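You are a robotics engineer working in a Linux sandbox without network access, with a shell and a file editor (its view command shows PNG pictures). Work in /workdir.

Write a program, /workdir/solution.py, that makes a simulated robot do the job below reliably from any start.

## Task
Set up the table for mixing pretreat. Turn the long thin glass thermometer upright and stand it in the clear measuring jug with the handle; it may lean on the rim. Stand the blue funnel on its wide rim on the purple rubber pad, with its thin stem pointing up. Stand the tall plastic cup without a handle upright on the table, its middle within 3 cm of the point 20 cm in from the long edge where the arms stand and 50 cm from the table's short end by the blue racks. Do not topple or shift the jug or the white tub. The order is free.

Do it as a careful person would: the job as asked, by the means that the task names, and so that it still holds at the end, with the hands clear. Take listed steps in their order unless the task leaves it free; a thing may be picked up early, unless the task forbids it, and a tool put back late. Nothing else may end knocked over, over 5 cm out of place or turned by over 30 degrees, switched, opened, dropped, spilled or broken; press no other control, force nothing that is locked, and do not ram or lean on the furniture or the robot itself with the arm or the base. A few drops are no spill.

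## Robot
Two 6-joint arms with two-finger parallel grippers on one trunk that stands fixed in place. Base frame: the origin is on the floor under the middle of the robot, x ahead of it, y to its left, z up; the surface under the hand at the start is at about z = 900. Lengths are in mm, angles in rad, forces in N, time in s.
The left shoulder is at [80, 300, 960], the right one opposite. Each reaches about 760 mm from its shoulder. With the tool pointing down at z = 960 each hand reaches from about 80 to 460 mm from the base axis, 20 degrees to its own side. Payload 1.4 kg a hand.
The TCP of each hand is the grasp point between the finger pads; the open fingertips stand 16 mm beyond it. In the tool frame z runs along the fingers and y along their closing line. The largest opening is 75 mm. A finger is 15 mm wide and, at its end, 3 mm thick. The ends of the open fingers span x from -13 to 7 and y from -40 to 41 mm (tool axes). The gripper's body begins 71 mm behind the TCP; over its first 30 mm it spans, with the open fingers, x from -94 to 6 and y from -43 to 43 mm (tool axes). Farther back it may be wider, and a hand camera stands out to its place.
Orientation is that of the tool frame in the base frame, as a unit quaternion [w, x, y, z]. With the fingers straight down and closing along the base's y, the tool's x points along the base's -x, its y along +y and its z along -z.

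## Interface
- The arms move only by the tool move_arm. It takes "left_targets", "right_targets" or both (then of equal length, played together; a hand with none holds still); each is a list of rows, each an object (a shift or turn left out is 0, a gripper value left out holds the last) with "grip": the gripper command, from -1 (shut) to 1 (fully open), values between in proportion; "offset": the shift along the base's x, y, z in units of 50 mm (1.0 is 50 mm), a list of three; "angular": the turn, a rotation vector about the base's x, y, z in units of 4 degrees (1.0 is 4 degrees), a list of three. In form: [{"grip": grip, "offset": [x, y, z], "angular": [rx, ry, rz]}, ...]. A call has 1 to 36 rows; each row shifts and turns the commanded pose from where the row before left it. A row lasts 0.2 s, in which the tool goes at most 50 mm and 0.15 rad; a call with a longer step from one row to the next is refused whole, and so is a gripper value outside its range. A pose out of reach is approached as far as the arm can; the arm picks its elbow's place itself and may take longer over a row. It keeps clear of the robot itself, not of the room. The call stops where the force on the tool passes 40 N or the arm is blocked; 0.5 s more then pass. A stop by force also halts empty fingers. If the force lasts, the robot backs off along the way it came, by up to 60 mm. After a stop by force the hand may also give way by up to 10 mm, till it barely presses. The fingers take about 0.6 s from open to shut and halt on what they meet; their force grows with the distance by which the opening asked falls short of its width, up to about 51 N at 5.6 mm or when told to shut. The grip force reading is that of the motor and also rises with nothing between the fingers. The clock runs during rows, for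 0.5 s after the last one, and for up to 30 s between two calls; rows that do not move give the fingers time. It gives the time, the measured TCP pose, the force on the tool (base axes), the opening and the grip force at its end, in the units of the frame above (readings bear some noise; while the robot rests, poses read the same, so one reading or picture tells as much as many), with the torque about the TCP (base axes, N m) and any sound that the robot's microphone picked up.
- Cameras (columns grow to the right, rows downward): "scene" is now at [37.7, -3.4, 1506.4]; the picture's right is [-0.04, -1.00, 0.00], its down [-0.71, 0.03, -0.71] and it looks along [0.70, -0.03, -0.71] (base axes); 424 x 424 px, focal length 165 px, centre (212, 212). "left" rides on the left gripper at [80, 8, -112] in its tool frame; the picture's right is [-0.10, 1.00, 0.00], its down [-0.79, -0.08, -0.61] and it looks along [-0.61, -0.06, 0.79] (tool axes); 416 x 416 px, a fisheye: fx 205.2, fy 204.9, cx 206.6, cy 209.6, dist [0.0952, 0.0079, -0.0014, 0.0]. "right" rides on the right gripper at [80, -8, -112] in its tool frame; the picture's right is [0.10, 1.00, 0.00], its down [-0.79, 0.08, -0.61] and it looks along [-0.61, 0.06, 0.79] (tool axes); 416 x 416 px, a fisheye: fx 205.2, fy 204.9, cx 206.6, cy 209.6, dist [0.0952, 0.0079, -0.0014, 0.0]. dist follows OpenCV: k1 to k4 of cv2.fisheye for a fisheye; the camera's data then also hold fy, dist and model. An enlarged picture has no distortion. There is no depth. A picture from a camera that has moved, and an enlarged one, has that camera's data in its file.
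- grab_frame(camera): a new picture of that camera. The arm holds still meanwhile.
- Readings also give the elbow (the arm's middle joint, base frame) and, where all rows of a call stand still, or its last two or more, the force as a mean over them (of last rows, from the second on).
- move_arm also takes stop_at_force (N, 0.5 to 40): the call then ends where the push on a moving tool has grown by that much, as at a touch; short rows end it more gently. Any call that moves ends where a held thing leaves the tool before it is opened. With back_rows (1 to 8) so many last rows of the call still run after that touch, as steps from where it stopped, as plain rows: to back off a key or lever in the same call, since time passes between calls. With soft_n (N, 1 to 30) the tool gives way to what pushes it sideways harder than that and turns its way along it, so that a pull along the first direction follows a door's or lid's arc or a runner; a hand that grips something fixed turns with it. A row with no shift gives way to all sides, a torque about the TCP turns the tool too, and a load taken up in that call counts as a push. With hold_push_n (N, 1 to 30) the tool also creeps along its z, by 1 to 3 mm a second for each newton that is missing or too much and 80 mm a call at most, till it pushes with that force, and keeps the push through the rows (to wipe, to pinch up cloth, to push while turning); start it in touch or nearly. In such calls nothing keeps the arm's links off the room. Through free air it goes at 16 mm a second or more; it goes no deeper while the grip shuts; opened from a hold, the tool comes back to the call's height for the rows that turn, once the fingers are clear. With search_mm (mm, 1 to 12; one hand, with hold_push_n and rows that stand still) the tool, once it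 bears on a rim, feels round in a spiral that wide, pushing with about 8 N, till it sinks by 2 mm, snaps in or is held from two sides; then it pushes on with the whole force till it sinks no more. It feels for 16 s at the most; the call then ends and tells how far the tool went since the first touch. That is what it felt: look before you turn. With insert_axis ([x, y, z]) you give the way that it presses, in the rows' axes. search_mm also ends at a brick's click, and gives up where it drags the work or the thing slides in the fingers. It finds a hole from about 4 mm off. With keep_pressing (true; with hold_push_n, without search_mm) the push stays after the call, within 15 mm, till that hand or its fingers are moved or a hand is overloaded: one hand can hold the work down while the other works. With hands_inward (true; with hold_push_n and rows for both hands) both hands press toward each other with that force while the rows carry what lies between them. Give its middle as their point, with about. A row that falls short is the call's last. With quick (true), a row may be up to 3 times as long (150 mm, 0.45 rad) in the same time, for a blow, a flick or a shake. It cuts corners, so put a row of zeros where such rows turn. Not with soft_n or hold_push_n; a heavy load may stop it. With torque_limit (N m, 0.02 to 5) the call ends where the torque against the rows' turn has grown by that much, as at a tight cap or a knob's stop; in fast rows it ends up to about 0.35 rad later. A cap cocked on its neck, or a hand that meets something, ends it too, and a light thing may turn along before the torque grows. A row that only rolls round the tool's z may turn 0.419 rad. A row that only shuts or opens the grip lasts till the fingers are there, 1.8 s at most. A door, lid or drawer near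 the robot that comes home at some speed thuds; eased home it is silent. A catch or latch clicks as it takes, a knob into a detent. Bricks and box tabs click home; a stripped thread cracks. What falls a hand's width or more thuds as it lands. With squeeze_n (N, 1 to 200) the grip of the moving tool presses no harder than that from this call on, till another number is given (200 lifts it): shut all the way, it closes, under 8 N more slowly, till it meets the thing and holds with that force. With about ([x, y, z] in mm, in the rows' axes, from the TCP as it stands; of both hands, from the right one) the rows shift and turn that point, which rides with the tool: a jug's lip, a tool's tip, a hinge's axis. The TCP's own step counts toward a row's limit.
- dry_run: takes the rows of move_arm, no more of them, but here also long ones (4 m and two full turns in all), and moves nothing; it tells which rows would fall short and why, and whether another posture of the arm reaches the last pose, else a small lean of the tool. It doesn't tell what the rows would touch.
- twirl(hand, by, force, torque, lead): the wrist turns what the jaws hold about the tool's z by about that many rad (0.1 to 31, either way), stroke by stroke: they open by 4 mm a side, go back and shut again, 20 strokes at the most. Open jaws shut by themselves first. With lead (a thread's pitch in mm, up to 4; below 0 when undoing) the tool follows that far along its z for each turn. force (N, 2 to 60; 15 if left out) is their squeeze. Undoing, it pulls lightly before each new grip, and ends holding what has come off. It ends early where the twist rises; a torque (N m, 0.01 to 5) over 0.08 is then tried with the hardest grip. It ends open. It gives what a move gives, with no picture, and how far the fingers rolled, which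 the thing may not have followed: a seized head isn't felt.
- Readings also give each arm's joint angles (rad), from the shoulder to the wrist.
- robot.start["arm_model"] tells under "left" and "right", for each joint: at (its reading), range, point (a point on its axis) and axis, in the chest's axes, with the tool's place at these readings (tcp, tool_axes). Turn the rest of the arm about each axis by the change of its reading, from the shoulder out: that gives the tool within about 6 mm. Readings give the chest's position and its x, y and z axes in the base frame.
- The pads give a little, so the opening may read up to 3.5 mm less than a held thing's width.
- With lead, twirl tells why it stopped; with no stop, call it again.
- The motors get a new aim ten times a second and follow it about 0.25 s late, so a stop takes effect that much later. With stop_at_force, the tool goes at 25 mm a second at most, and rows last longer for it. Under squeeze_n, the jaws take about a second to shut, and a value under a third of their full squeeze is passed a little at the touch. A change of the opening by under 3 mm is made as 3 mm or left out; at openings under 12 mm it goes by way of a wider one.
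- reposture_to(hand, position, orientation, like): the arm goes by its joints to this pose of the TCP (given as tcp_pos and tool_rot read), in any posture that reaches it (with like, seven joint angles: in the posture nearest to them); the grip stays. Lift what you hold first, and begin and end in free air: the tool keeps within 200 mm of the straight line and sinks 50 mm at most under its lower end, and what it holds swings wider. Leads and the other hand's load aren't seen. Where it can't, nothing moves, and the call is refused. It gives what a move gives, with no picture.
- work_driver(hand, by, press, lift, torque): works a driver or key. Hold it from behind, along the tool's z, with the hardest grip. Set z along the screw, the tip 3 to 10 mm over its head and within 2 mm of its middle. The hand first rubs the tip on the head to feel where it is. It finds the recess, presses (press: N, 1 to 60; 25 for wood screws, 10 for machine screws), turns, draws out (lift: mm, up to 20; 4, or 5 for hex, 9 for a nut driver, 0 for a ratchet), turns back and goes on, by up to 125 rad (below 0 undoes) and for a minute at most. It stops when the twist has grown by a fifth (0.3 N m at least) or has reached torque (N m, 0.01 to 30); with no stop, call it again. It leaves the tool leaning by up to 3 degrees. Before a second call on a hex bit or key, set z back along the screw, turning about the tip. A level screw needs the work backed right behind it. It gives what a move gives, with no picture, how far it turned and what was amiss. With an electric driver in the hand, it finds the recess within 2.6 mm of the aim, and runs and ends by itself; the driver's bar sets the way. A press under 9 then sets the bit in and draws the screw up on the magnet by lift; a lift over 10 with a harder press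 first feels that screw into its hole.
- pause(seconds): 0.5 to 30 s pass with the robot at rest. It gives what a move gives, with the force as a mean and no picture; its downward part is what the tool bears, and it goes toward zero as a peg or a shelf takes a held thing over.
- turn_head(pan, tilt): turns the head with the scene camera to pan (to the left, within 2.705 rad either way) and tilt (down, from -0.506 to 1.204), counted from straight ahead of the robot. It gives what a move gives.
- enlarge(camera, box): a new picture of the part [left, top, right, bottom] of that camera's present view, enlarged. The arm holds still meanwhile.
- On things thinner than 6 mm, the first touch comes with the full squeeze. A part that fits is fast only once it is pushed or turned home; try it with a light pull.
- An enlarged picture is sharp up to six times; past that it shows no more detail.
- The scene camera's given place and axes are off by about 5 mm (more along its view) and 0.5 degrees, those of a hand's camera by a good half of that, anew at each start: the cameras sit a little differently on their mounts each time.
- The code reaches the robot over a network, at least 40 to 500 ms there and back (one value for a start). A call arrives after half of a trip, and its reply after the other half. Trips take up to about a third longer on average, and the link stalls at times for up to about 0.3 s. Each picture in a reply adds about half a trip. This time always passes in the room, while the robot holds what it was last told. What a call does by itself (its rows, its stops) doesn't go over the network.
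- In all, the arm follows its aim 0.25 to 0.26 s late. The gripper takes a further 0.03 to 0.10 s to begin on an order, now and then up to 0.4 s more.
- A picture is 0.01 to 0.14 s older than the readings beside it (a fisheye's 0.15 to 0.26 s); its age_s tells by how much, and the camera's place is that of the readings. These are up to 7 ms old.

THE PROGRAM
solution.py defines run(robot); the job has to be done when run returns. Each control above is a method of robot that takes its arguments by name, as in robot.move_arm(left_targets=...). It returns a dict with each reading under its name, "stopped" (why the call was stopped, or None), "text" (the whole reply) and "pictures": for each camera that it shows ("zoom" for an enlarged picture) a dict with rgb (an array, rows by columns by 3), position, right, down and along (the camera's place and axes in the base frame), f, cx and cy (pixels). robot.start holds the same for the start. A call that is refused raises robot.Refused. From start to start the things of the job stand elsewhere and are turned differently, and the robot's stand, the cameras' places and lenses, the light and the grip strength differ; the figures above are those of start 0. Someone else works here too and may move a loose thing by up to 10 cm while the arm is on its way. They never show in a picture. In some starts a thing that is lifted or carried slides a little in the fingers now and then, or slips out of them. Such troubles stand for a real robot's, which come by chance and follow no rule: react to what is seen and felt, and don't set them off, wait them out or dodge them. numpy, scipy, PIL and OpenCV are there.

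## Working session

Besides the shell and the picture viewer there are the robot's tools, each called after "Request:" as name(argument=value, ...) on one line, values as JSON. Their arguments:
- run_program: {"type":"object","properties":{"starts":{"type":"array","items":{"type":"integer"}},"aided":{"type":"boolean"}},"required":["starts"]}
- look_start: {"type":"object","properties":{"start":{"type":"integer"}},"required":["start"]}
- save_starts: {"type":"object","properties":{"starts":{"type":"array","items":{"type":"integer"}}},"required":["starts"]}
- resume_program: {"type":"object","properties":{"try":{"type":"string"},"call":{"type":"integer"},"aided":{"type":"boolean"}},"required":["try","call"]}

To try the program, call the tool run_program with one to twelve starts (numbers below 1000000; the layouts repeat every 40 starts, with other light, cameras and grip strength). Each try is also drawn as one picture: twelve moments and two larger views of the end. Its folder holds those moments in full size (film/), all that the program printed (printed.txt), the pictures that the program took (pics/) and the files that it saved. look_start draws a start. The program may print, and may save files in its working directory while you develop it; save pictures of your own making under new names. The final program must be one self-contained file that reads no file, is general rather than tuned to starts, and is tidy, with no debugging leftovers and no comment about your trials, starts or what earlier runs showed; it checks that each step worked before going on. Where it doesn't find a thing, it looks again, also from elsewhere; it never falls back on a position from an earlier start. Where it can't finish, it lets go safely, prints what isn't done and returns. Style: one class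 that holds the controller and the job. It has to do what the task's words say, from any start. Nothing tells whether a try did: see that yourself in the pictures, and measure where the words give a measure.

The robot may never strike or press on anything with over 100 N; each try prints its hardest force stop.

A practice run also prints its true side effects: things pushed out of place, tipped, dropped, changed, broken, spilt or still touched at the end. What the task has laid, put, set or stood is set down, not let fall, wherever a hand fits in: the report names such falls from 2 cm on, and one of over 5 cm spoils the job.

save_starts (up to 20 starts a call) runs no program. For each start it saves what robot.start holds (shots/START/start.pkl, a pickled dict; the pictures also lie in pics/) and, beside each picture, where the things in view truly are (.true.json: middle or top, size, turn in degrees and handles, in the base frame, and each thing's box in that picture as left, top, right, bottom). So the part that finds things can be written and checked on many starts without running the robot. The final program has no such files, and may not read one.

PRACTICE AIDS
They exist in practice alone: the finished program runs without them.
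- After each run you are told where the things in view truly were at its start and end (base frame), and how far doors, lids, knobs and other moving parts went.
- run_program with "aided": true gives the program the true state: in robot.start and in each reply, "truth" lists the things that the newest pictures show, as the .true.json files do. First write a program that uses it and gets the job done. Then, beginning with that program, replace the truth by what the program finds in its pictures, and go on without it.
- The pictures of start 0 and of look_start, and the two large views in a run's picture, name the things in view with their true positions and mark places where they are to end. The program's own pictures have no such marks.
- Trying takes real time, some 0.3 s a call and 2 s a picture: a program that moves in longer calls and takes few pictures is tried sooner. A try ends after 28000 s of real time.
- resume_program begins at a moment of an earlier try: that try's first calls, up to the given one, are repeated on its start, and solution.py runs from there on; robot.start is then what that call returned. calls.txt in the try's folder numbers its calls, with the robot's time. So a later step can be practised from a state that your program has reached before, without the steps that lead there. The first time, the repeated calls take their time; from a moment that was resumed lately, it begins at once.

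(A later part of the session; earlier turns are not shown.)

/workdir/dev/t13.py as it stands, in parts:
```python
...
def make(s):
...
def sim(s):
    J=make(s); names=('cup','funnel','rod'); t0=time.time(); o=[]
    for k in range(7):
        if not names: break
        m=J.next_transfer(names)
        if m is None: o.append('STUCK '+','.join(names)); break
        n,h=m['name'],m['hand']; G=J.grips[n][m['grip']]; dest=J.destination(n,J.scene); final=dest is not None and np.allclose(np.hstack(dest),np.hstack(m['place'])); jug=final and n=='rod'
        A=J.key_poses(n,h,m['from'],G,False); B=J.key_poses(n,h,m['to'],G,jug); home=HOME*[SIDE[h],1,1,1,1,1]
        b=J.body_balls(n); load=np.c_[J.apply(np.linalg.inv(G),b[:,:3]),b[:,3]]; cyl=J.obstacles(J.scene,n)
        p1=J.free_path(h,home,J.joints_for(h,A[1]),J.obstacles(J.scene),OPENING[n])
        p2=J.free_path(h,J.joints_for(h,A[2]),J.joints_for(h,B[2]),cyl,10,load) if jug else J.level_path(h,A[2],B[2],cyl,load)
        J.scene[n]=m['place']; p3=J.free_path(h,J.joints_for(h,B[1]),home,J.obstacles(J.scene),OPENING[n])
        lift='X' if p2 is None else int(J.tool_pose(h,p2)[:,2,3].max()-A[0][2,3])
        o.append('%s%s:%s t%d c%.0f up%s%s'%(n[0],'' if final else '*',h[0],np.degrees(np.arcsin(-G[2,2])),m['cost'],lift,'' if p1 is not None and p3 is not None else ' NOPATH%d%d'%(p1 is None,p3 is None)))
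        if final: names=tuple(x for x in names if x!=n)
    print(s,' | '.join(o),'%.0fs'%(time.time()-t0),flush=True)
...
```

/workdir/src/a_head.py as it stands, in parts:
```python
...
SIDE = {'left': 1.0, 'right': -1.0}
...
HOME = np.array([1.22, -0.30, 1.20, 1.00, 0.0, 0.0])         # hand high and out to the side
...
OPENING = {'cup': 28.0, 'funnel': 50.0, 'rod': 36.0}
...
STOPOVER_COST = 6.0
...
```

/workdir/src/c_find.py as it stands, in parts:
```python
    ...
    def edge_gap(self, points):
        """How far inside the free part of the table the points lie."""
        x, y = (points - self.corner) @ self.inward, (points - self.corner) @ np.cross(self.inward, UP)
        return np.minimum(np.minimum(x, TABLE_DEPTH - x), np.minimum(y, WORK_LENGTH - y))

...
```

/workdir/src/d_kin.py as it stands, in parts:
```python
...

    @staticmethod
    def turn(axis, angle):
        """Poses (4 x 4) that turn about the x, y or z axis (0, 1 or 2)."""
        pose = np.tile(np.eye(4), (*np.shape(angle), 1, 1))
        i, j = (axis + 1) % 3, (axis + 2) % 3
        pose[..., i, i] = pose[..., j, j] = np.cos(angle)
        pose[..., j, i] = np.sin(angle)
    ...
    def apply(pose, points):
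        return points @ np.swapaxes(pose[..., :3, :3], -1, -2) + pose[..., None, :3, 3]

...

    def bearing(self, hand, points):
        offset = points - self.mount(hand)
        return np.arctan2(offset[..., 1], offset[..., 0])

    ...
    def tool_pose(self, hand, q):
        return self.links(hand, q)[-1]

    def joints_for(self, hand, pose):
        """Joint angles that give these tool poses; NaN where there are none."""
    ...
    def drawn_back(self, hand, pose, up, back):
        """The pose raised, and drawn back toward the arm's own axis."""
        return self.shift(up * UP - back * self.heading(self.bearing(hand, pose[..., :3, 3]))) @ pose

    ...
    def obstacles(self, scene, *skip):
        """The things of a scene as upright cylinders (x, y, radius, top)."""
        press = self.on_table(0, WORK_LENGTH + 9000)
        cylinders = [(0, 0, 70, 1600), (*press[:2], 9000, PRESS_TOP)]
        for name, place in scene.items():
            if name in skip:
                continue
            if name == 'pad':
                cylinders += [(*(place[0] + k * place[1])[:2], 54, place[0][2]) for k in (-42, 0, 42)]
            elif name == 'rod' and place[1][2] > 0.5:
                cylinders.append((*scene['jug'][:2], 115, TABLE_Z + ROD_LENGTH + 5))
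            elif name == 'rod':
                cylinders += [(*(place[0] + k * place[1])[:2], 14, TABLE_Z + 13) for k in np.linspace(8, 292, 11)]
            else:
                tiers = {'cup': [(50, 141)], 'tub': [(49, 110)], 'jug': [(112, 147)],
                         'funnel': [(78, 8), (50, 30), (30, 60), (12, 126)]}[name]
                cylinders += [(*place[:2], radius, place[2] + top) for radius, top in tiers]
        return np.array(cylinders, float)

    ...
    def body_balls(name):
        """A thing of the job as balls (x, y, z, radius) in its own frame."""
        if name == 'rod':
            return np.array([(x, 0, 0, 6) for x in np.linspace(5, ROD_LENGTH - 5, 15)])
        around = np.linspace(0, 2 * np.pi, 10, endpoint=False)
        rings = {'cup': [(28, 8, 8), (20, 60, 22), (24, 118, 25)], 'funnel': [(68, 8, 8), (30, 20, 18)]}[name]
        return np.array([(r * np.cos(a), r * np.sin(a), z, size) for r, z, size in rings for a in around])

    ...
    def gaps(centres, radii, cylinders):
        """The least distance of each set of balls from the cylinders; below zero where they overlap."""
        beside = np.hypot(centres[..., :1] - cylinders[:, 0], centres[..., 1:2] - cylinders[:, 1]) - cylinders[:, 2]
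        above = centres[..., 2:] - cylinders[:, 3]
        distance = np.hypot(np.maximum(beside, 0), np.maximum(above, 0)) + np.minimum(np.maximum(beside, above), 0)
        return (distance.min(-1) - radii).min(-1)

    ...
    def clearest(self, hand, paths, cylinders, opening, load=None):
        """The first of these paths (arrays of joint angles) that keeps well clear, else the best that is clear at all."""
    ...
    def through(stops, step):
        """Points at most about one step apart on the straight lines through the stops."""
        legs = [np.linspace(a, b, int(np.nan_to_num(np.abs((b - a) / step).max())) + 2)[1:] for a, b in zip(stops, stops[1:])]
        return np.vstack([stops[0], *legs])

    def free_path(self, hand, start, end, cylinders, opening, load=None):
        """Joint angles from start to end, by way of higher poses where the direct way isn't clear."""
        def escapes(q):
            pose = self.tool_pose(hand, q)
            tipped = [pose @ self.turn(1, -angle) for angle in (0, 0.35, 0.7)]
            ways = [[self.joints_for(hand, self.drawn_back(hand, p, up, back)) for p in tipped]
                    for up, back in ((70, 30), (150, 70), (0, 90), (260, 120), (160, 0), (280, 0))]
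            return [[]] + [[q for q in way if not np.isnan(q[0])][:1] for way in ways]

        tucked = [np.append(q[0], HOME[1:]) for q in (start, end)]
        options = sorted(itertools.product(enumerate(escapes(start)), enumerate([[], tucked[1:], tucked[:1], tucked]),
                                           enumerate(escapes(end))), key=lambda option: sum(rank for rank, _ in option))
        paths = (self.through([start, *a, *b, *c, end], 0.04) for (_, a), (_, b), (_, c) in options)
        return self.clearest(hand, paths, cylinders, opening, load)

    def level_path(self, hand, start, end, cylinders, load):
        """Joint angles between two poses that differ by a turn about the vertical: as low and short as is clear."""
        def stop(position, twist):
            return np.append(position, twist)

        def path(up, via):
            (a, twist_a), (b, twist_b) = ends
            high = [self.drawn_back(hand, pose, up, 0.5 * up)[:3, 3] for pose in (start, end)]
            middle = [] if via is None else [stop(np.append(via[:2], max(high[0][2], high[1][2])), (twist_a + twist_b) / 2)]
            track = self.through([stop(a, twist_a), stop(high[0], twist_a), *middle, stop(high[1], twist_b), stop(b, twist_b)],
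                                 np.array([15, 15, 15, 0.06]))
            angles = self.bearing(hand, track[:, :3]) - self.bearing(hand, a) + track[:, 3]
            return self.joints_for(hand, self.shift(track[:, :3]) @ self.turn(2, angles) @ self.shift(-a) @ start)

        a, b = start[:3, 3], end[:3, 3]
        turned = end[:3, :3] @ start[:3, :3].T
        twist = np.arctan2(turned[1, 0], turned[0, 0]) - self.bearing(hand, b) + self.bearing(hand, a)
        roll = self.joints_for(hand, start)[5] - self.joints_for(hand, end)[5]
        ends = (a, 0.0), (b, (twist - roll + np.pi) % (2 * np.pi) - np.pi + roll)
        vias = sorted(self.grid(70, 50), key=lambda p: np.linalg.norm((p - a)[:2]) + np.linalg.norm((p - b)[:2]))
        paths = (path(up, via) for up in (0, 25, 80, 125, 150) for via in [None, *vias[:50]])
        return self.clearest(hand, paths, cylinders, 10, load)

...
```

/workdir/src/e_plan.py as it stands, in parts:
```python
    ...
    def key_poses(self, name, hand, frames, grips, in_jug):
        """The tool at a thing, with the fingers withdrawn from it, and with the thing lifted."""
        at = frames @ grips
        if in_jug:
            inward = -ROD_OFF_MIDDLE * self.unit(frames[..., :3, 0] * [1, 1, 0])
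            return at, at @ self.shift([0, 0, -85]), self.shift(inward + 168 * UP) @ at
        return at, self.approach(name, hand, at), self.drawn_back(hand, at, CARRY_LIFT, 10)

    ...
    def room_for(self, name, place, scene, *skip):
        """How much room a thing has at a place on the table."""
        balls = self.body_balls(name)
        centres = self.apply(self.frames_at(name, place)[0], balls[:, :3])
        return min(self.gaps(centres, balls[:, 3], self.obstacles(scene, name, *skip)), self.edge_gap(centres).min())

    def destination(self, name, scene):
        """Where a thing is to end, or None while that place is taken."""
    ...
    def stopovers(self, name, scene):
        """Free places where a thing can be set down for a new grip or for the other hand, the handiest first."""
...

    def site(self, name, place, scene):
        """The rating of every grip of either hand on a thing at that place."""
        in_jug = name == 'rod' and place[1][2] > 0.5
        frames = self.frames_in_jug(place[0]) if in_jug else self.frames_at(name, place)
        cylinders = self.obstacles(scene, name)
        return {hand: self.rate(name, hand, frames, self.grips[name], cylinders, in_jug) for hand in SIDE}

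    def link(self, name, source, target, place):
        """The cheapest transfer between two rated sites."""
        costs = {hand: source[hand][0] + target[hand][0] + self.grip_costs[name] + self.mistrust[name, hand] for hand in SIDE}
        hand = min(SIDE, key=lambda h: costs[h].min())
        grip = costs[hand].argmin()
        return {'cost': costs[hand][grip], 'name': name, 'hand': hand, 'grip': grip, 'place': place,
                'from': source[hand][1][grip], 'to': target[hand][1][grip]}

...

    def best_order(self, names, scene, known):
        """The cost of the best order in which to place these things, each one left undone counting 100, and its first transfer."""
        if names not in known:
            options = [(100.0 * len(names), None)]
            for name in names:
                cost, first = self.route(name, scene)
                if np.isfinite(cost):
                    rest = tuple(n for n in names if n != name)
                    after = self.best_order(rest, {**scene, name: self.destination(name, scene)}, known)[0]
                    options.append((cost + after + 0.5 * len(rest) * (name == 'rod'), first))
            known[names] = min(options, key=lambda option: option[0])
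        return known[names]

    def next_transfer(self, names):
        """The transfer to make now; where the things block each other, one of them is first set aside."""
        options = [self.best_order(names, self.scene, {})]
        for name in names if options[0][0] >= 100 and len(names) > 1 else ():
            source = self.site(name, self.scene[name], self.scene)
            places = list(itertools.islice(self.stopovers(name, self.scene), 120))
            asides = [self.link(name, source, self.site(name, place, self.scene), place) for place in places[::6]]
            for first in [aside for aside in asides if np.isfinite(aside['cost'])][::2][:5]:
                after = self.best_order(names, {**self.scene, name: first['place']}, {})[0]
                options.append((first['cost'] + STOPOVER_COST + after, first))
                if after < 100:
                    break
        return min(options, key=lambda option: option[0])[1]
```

```bash
cd /workdir; python3 - <<'E'
p='src/d_kin.py'; s=open(p).read()
a=s.index("    def free_path"); b=s.index("    def level_path")
s=s[:a]+'''    def free_path(self, hand, start, end, cylinders, opening, load=None):
        """Joint angles from start to end, by way of higher poses where the direct way isn't clear."""
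        def escapes(q):
            pose = self.tool_pose(hand, q)
            ways = [self.joints_for(hand, self.drawn_back(hand, pose, up, back))
                    for up, back in ((50, 20), (100, 50), (30, 90), (170, 90), (100, 0))]
            return [[]] + [[way] for way in ways if not np.isnan(way[0])]

        def length(stops):
            return (np.abs(np.diff(stops, axis=0)) * [3, 3, 2, 1, 1, 0.5]).sum() + 0.2 * len(stops)

        high = [np.array([base, *shape, *wrist]) for base in (start[0], end[0], start[0] + 0.5, start[0] - 0.5)
                for shape in (HOME[1:4], (0.0, 1.25, 1.4), (0.3, 0.6, 1.2), (0.2, 0.9, 0.6))
                for wrist in (start[4:], end[4:])]
        middles = [[]] + [[q] for q in high] + [[q, np.append(end[0], q[1:])] for q in high[:8]]
        options = sorted(([start, *a, *b, *c, end] for a in escapes(start) for b in middles for c in escapes(end)), key=length)
        return self.clearest(hand, (self.through(stops, 0.04) for stops in options), cylinders, opening, load)

'''+s[b:]
open(p,'w').write(s)
E
cat > dev/pl.sh <<'E'
export OMP_NUM_THREADS=1 OPENBLAS_NUM_THREADS=1; (python3 dev/t13.py $(seq 0 2 39) > /tmp/a.txt 2>&1 &  python3 dev/t13.py $(seq 1 2 39) > /tmp/b.txt 2>&1; wait); cat /tmp/a.txt /tmp/b.txt | sort -n
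E
sh dev/pl.sh | grep -E "upX|STUCK|NOPATH|Err|up[5-9][0-9][0-9]"; python3 - <<'E'
import sys; sys.path.insert(0,'dev')
from t13 import *
for s in (31,33,12): J=make(s); print(s,J.corner,J.scene)
E
```

```text
2 r*:r t62 c2 up22 | f:r t31 c1 up34 | r:r t90 c1 up428 | STUCK cup 10s
12 c:l t39 c0 up22 | f:r t22 c1 up184 | r*:r t74 c2 upX | r:r t90 c1 up449 4s
17 f:l t4 c2 up59 | r:r t82 c3 up392 | STUCK cup 4s
22 f:r t4 c2 up59 | r*:r t74 c1 up22 | r:r t90 c1 up457 | STUCK cup 5s
23 f:r t0 c2 up34 | r*:r t90 c0 up22 | r:r t90 c1 up418 | STUCK cup 7s
24 f:l t22 c1 up34 | c:l t11 c14 up22 NOPATH10 | r*:r t74 c2 up22 | r:r t90 c0 up392 2s
26 f:l t14 c1 up34 | r*:l t62 c2 up22 | r:r t77 c2 up440 | STUCK cup 9s
31 r:r t90 c1 up428 | c:l t39 c0 up22 | STUCK funnel 3s
33 f:l t31 c1 up34 | c:l t17 c5 upX | r*:r t74 c1 up22 | r:r t90 c1 up407 2s
37 r*:r t74 c1 up22 | f:l t0 c5 up34 | r:r t90 c1 up407 | STUCK cup 12s
31 [300. 400. 900.] {'cup': array([652., 266., 900.]), 'funnel': array([681.7,  67.4, 900. ]), 'jug': array([ 488.6, -315.3,  900. ]), 'tub': array([854., 178., 900.]), 'pad': (array([366., 274., 912.]), array([-1. ,  0.1,  0. ])), 'rod': (array([ 549.4, -171.4,  905. ]), array([-0.9,  0.5,  0. ]))}
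33 [350. 500. 900.] {'cup': array([772., 386., 900.]), 'funnel': array([661.6,  86.9, 900. ]), 'jug': array([ 624.7, -312.9,  900. ]), 'tub': array([994., 124., 900.]), 'pad': (array([571., 267., 912.]), array([0.1, 1. , 0. ])), 'rod': (array([511.8, 116.8, 905. ]), array([-0.4, -0.9,  0. ]))}
12 [300. 500. 900.] {'cup': array([620., 261., 900.]), 'funnel': array([711.7, -86.3, 900. ]), 'jug': array([ 430. , -331.5,  900. ]), 'tub': array([815., 134., 900.]), 'pad': (array([381., 121., 912.]), array([1. , 0.1, 0. ])), 'rod': (array([307.1, -39.6, 905. ]), array([ 0.8, -0.6,  0. ]))}
```

```bash
cd /workdir; python3 - <<'E'
p='src/e_plan.py'; s=open(p).read()
s=s.replace("""        return min(self.gaps(centres, balls[:, 3], self.obstacles(scene, name, *skip)), self.edge_gap(centres).min())
""","""        to_edge = np.inf if skip else self.edge_gap(centres).min()
        return min(self.gaps(centres, balls[:, 3], self.obstacles(scene, name, *skip)), to_edge)
""")
a=s.index("    def link(self"); b=s.index("    def best_order")
s=s[:a]+'''    def transfers(self, name, source, target, place):
        """The cheapest transfer of each hand between two rated sites."""
        options = []
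        for hand in SIDE:
            costs = source[hand][0] + target[hand][0] + self.grip_costs[name] + self.mistrust[name, hand]
            k = costs.argmin()
            options.append({'cost': costs[k], 'name': name, 'hand': hand, 'number': k, 'grip': self.grips[name][k],
                            'from': source[hand][1][k], 'to': target[hand][1][k], 'place': place})
        return sorted((t for t in options if np.isfinite(t['cost'])), key=lambda t: t['cost'])

    def load(self, name, grip):
        """A held thing as balls in the tool frame."""
        balls = self.body_balls(name)
        return np.c_[self.apply(np.linalg.inv(grip), balls[:, :3]), balls[:, 3]]

    def carry_path(self, transfer, scene):
        """Joint angles from the lifted thing to above its new place, or None."""
        name, hand, grip = transfer['name'], transfer['hand'], transfer['grip']
        in_jug = self.stands(name, transfer['place'])
        start = self.key_poses(name, hand, transfer['from'], grip, False)[2]
        end = self.key_poses(name, hand, transfer['to'], grip, in_jug)[2]
        if in_jug:
            return self.free_path(hand, *self.joints_for(hand, np.array([start, end])), self.obstacles(scene, name), 10,
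                                  self.load(name, grip))
        return self.level_path(hand, start, end, self.obstacles(scene, name), self.load(name, grip))

    def toll(self, transfer, scene):
        """What the ways to, with and from the thing add to a transfer's cost; inf where one of them is blocked."""
        name, hand, grip = transfer['name'], transfer['hand'], transfer['grip']
        in_jug = self.stands(name, transfer['place'])
        for frame, things, standing in ((transfer['from'], scene, False), (transfer['to'], {**scene, name: transfer['place']}, in_jug)):
            waiting = self.joints_for(hand, self.key_poses(name, hand, frame, grip, standing)[1])
            if self.free_path(hand, self.home(hand), waiting, self.obstacles(things), OPENING[name]) is None:
                return np.inf
        path = self.carry_path(transfer, scene)
        if path is None:
            return np.inf
        return 0.0 if in_jug else np.ptp(self.tool_pose(hand, path)[:, 2, 3]) / 40

    def route(self, name, scene):
        """The cost of bringing a thing to its destination, directly or by way of a stopover, and the first transfer."""
        place = self.destination(name, scene)
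        if place is None:
            return np.inf, None
        source, target = self.site(name, scene[name], scene), self.site(name, place, scene)
        best = np.inf, None
        for direct in self.transfers(name, source, target, place):
            if direct['cost'] < best[0]:
                best = min(best, (direct['cost'] + self.toll(direct, scene), direct), key=lambda route: route[0])
        if best[0] < STOPOVER_COST + 6 or not all(any(np.isfinite(s[h][0]).any() for h in SIDE) for s in (source, target)):
            return best
        routes = []
        for stop in itertools.islice(self.stopovers(name, scene), 60):
            middle = self.site(name, stop, scene)
            legs = zip(self.transfers(name, source, middle, stop), self.transfers(name, middle, target, place)[:1])
            routes += [(first['cost'] + second['cost'] + STOPOVER_COST, first, second) for first, second in legs]
            if len(routes) > 8:
                break
        for cost, first, second in sorted(routes, key=lambda route: route[0])[:4]:
            if cost < best[0]:
                cost += self.toll(first, scene)
            if cost < best[0]:
                best = min(best, (cost + self.toll(second, {**scene, name: first['place']}), first), key=lambda route: route[0])
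        return best

'''+s[b:]
s=s.replace("        in_jug = name == 'rod' and place[1][2] > 0.5\n","        in_jug = self.stands(name, place)\n")
s=s.replace("    def site(self, name","""    @staticmethod
    def stands(name, place):
        \"\"\"Whether this is the thermometer, and upright.\"\"\"
        return name == 'rod' and place[1][2] > 0.5

    def site(self, name""")
s=s.replace("""            asides = [self.link(name, source, self.site(name, place, self.scene), place) for place in places[::6]]
            for first in [aside for aside in asides if np.isfinite(aside['cost'])][::2][:5]:
""","""            asides = (t for place in places[::8] for t in self.transfers(name, source, self.site(name, place, self.scene), place)[:1])
            for first in itertools.islice((t for t in asides if np.isfinite(self.toll(t, self.scene))), 5):
""")
s=s.replace("""        options = [self.best_order(names, self.scene, {})]
        for name in names if options[0][0] >= 100 and len(names) > 1 else ():""","""        options = [self.best_order(names, self.scene, {})]
        for name in names if len(names) > 1 else ():
            if min(cost for cost, _ in options) < 100:
                break""")
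open(p,'w').write(s)
p='src/d_kin.py'; s=open(p).read()
s=s.replace("elif name == 'rod' and place[1][2] > 0.5:","elif self.stands(name, place):")
s=s.replace("    def bearing(self","""    @staticmethod
    def home(hand):
        return HOME * [SIDE[hand], 1, 1, 1, 1, 1]

    def bearing(self""")
open(p,'w').write(s)
p='dev/t13.py'; s=open(p).read()
s=s.replace("G=J.grips[n][m['grip']]","G=m['grip']")
open(p,'w').write(s)
E
sh dev/pl.sh | cut -c1-130
```

```text
0 c:l t31 c0 up22 | f:l t22 c1 up34 | r:r t82 c5 up407 5s
1 c:l t25 c1 up22 | f:l t7 c2 up34 | r:r t90 c1 up431 5s
2 f:r t31 c1 up34 | r*:r t62 c2 up22 | r:r t90 c1 up457 | STUCK cup 25s
3 f:l t31 c1 up34 | r:l t90 c1 up443 | c:l t39 c0 up22 4s
4 f:l t22 c1 up34 | r:r t82 c2 up457 | c:l t31 c1 up47 5s
5 f:l t31 c1 up34 | c:r t11 c10 up22 | r:r t90 c1 up377 8s
6 r*:r t49 c5 up22 | f:r t7 c2 up34 | r*:l t49 c3 up22 | r:r t74 c3 up450 | c:l t25 c2 up22 16s
7 f:l t14 c1 up59 | c:l t49 c0 up22 | r*:l t74 c1 up22 | r:r t77 c1 up433 11s
8 f:l t31 c1 up34 | r*:r t74 c1 up22 | r:r t90 c1 up427 | c:l t31 c0 up22 10s
9 f:l t31 c1 up59 | r*:r t74 c1 up22 | r:r t77 c1 up433 | c:l t25 c1 up22 10s
10 f:l t31 c1 up59 | c:l t25 c2 up22 | r*:r t73 c2 up21 | r:r t82 c2 up429 7s
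11 f:l t31 c1 up59 | r*:l t74 c1 up22 | r:r t77 c1 up374 | c:l t39 c0 up22 7s
12 f:r t22 c1 up34 | r*:l t60 c4 up22 | r:r t74 c3 up458 | c:l t39 c0 up22 11s
13 r*:r t49 c5 up22 | f:l t31 c1 up34 | r:r t77 c1 up430 | c:l t25 c1 up22 8s
14 f:r t22 c1 up34 | c:l t31 c0 up47 | r:r t77 c1 up413 11s
15 r*:r t74 c1 up22 | f:r t0 c5 up34 | c:l t17 c5 up22 | r:r t90 c1 up407 9s
16 r*:r t60 c4 up22 | f:l t31 c1 up34 | c:l t11 c11 up22 | r:r t77 c1 up433 8s
17 f:l t4 c2 up59 | r:r t82 c3 up392 | STUCK cup 16s
18 r*:r t74 c1 up22 | f:l t22 c1 up34 | c:l t39 c0 up22 | r:r t82 c2 up385 20s
19 f:l t14 c1 up34 | c:l t14 c7 up22 | r:r t82 c2 up430 4s
20 r:r t82 c3 up422 | f:r t31 c1 up34 | c:l t25 c1 up22 2s
21 f:l t31 c1 up34 | r*:r t74 c1 up22 | c:l t31 c0 up22 | r:l t90 c2 up393 10s
22 f:r t4 c2 up59 | r*:r t74 c1 up22 | r:r t90 c1 up457 | STUCK cup 26s
23 f:r t0 c2 up34 | r*:r t90 c0 up22 | r:r t90 c1 up418 | STUCK cup 28s
24 c*:l t11 c10 up22 | f*:r t31 c1 up22 | f:l t31 c1 up159 | c:l t39 c0 up22 | r*:r t74 c2 up22 | r:r t90 c0 up392 35s
25 r*:r t74 c1 up22 | c:l t17 c5 up22 | f:l t0 c3 up34 | r:r t90 c1 up407 10s
26 f:l t14 c1 up34 | r*:l t62 c2 up22 | r:r t77 c2 up440 | STUCK cup 23s
27 f:r t31 c1 up59 | r:l t82 c2 up392 | c:l t39 c0 up22 10s
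28 r*:r t74 c1 up22 | f*:r t0 c5 up22 | f:l t31 c1 up34 | c:l t25 c1 up22 | r:r t90 c0 up392 36s
29 f:l t14 c1 up34 | r*:l t62 c3 up22 | c:l t17 c5 up22 | r:r t77 c3 up452 6s
30 r*:l t62 c2 up47 | r:r t74 c3 up452 | c:l t21 c3 up22 | f:l t0 c4 up34 6s
31 f:l t31 c1 up34 | r:r t90 c1 up428 | c:l t39 c0 up22 3s
32 f:l t31 c1 up34 | r*:r t90 c0 up22 | c:l t31 c0 up22 | r:r t90 c1 up450 5s
33 c:l t17 c5 up47 | f:l t31 c1 up34 | r*:r t74 c1 up22 | r:r t90 c1 up407 13s
34 c:l t39 c0 up47 | f:l t22 c1 up34 | r:r t90 c1 up431 10s
35 r*:l t49 c3 up22 | f:r t0 c5 up34 | r:r t77 c1 up428 | c:l t21 c2 up22 23s
36 f:r t7 c1 up34 | r:r t82 c4 up411 | c:l t25 c1 up22 3s
37 r*:r t74 c1 up22 | f:l t0 c5 up34 | r:r t90 c1 up407 | STUCK cup 36s
38 f:r t14 c1 up34 | r*:r t90 c1 up22 | c:l t25 c1 up22 | r:r t90 c1 up407 4s
39 f:r t22 c1 up34 | r*:r t74 c1 up22 | r:l t82 c2 up372 | c:l t31 c0 up22 11s
```

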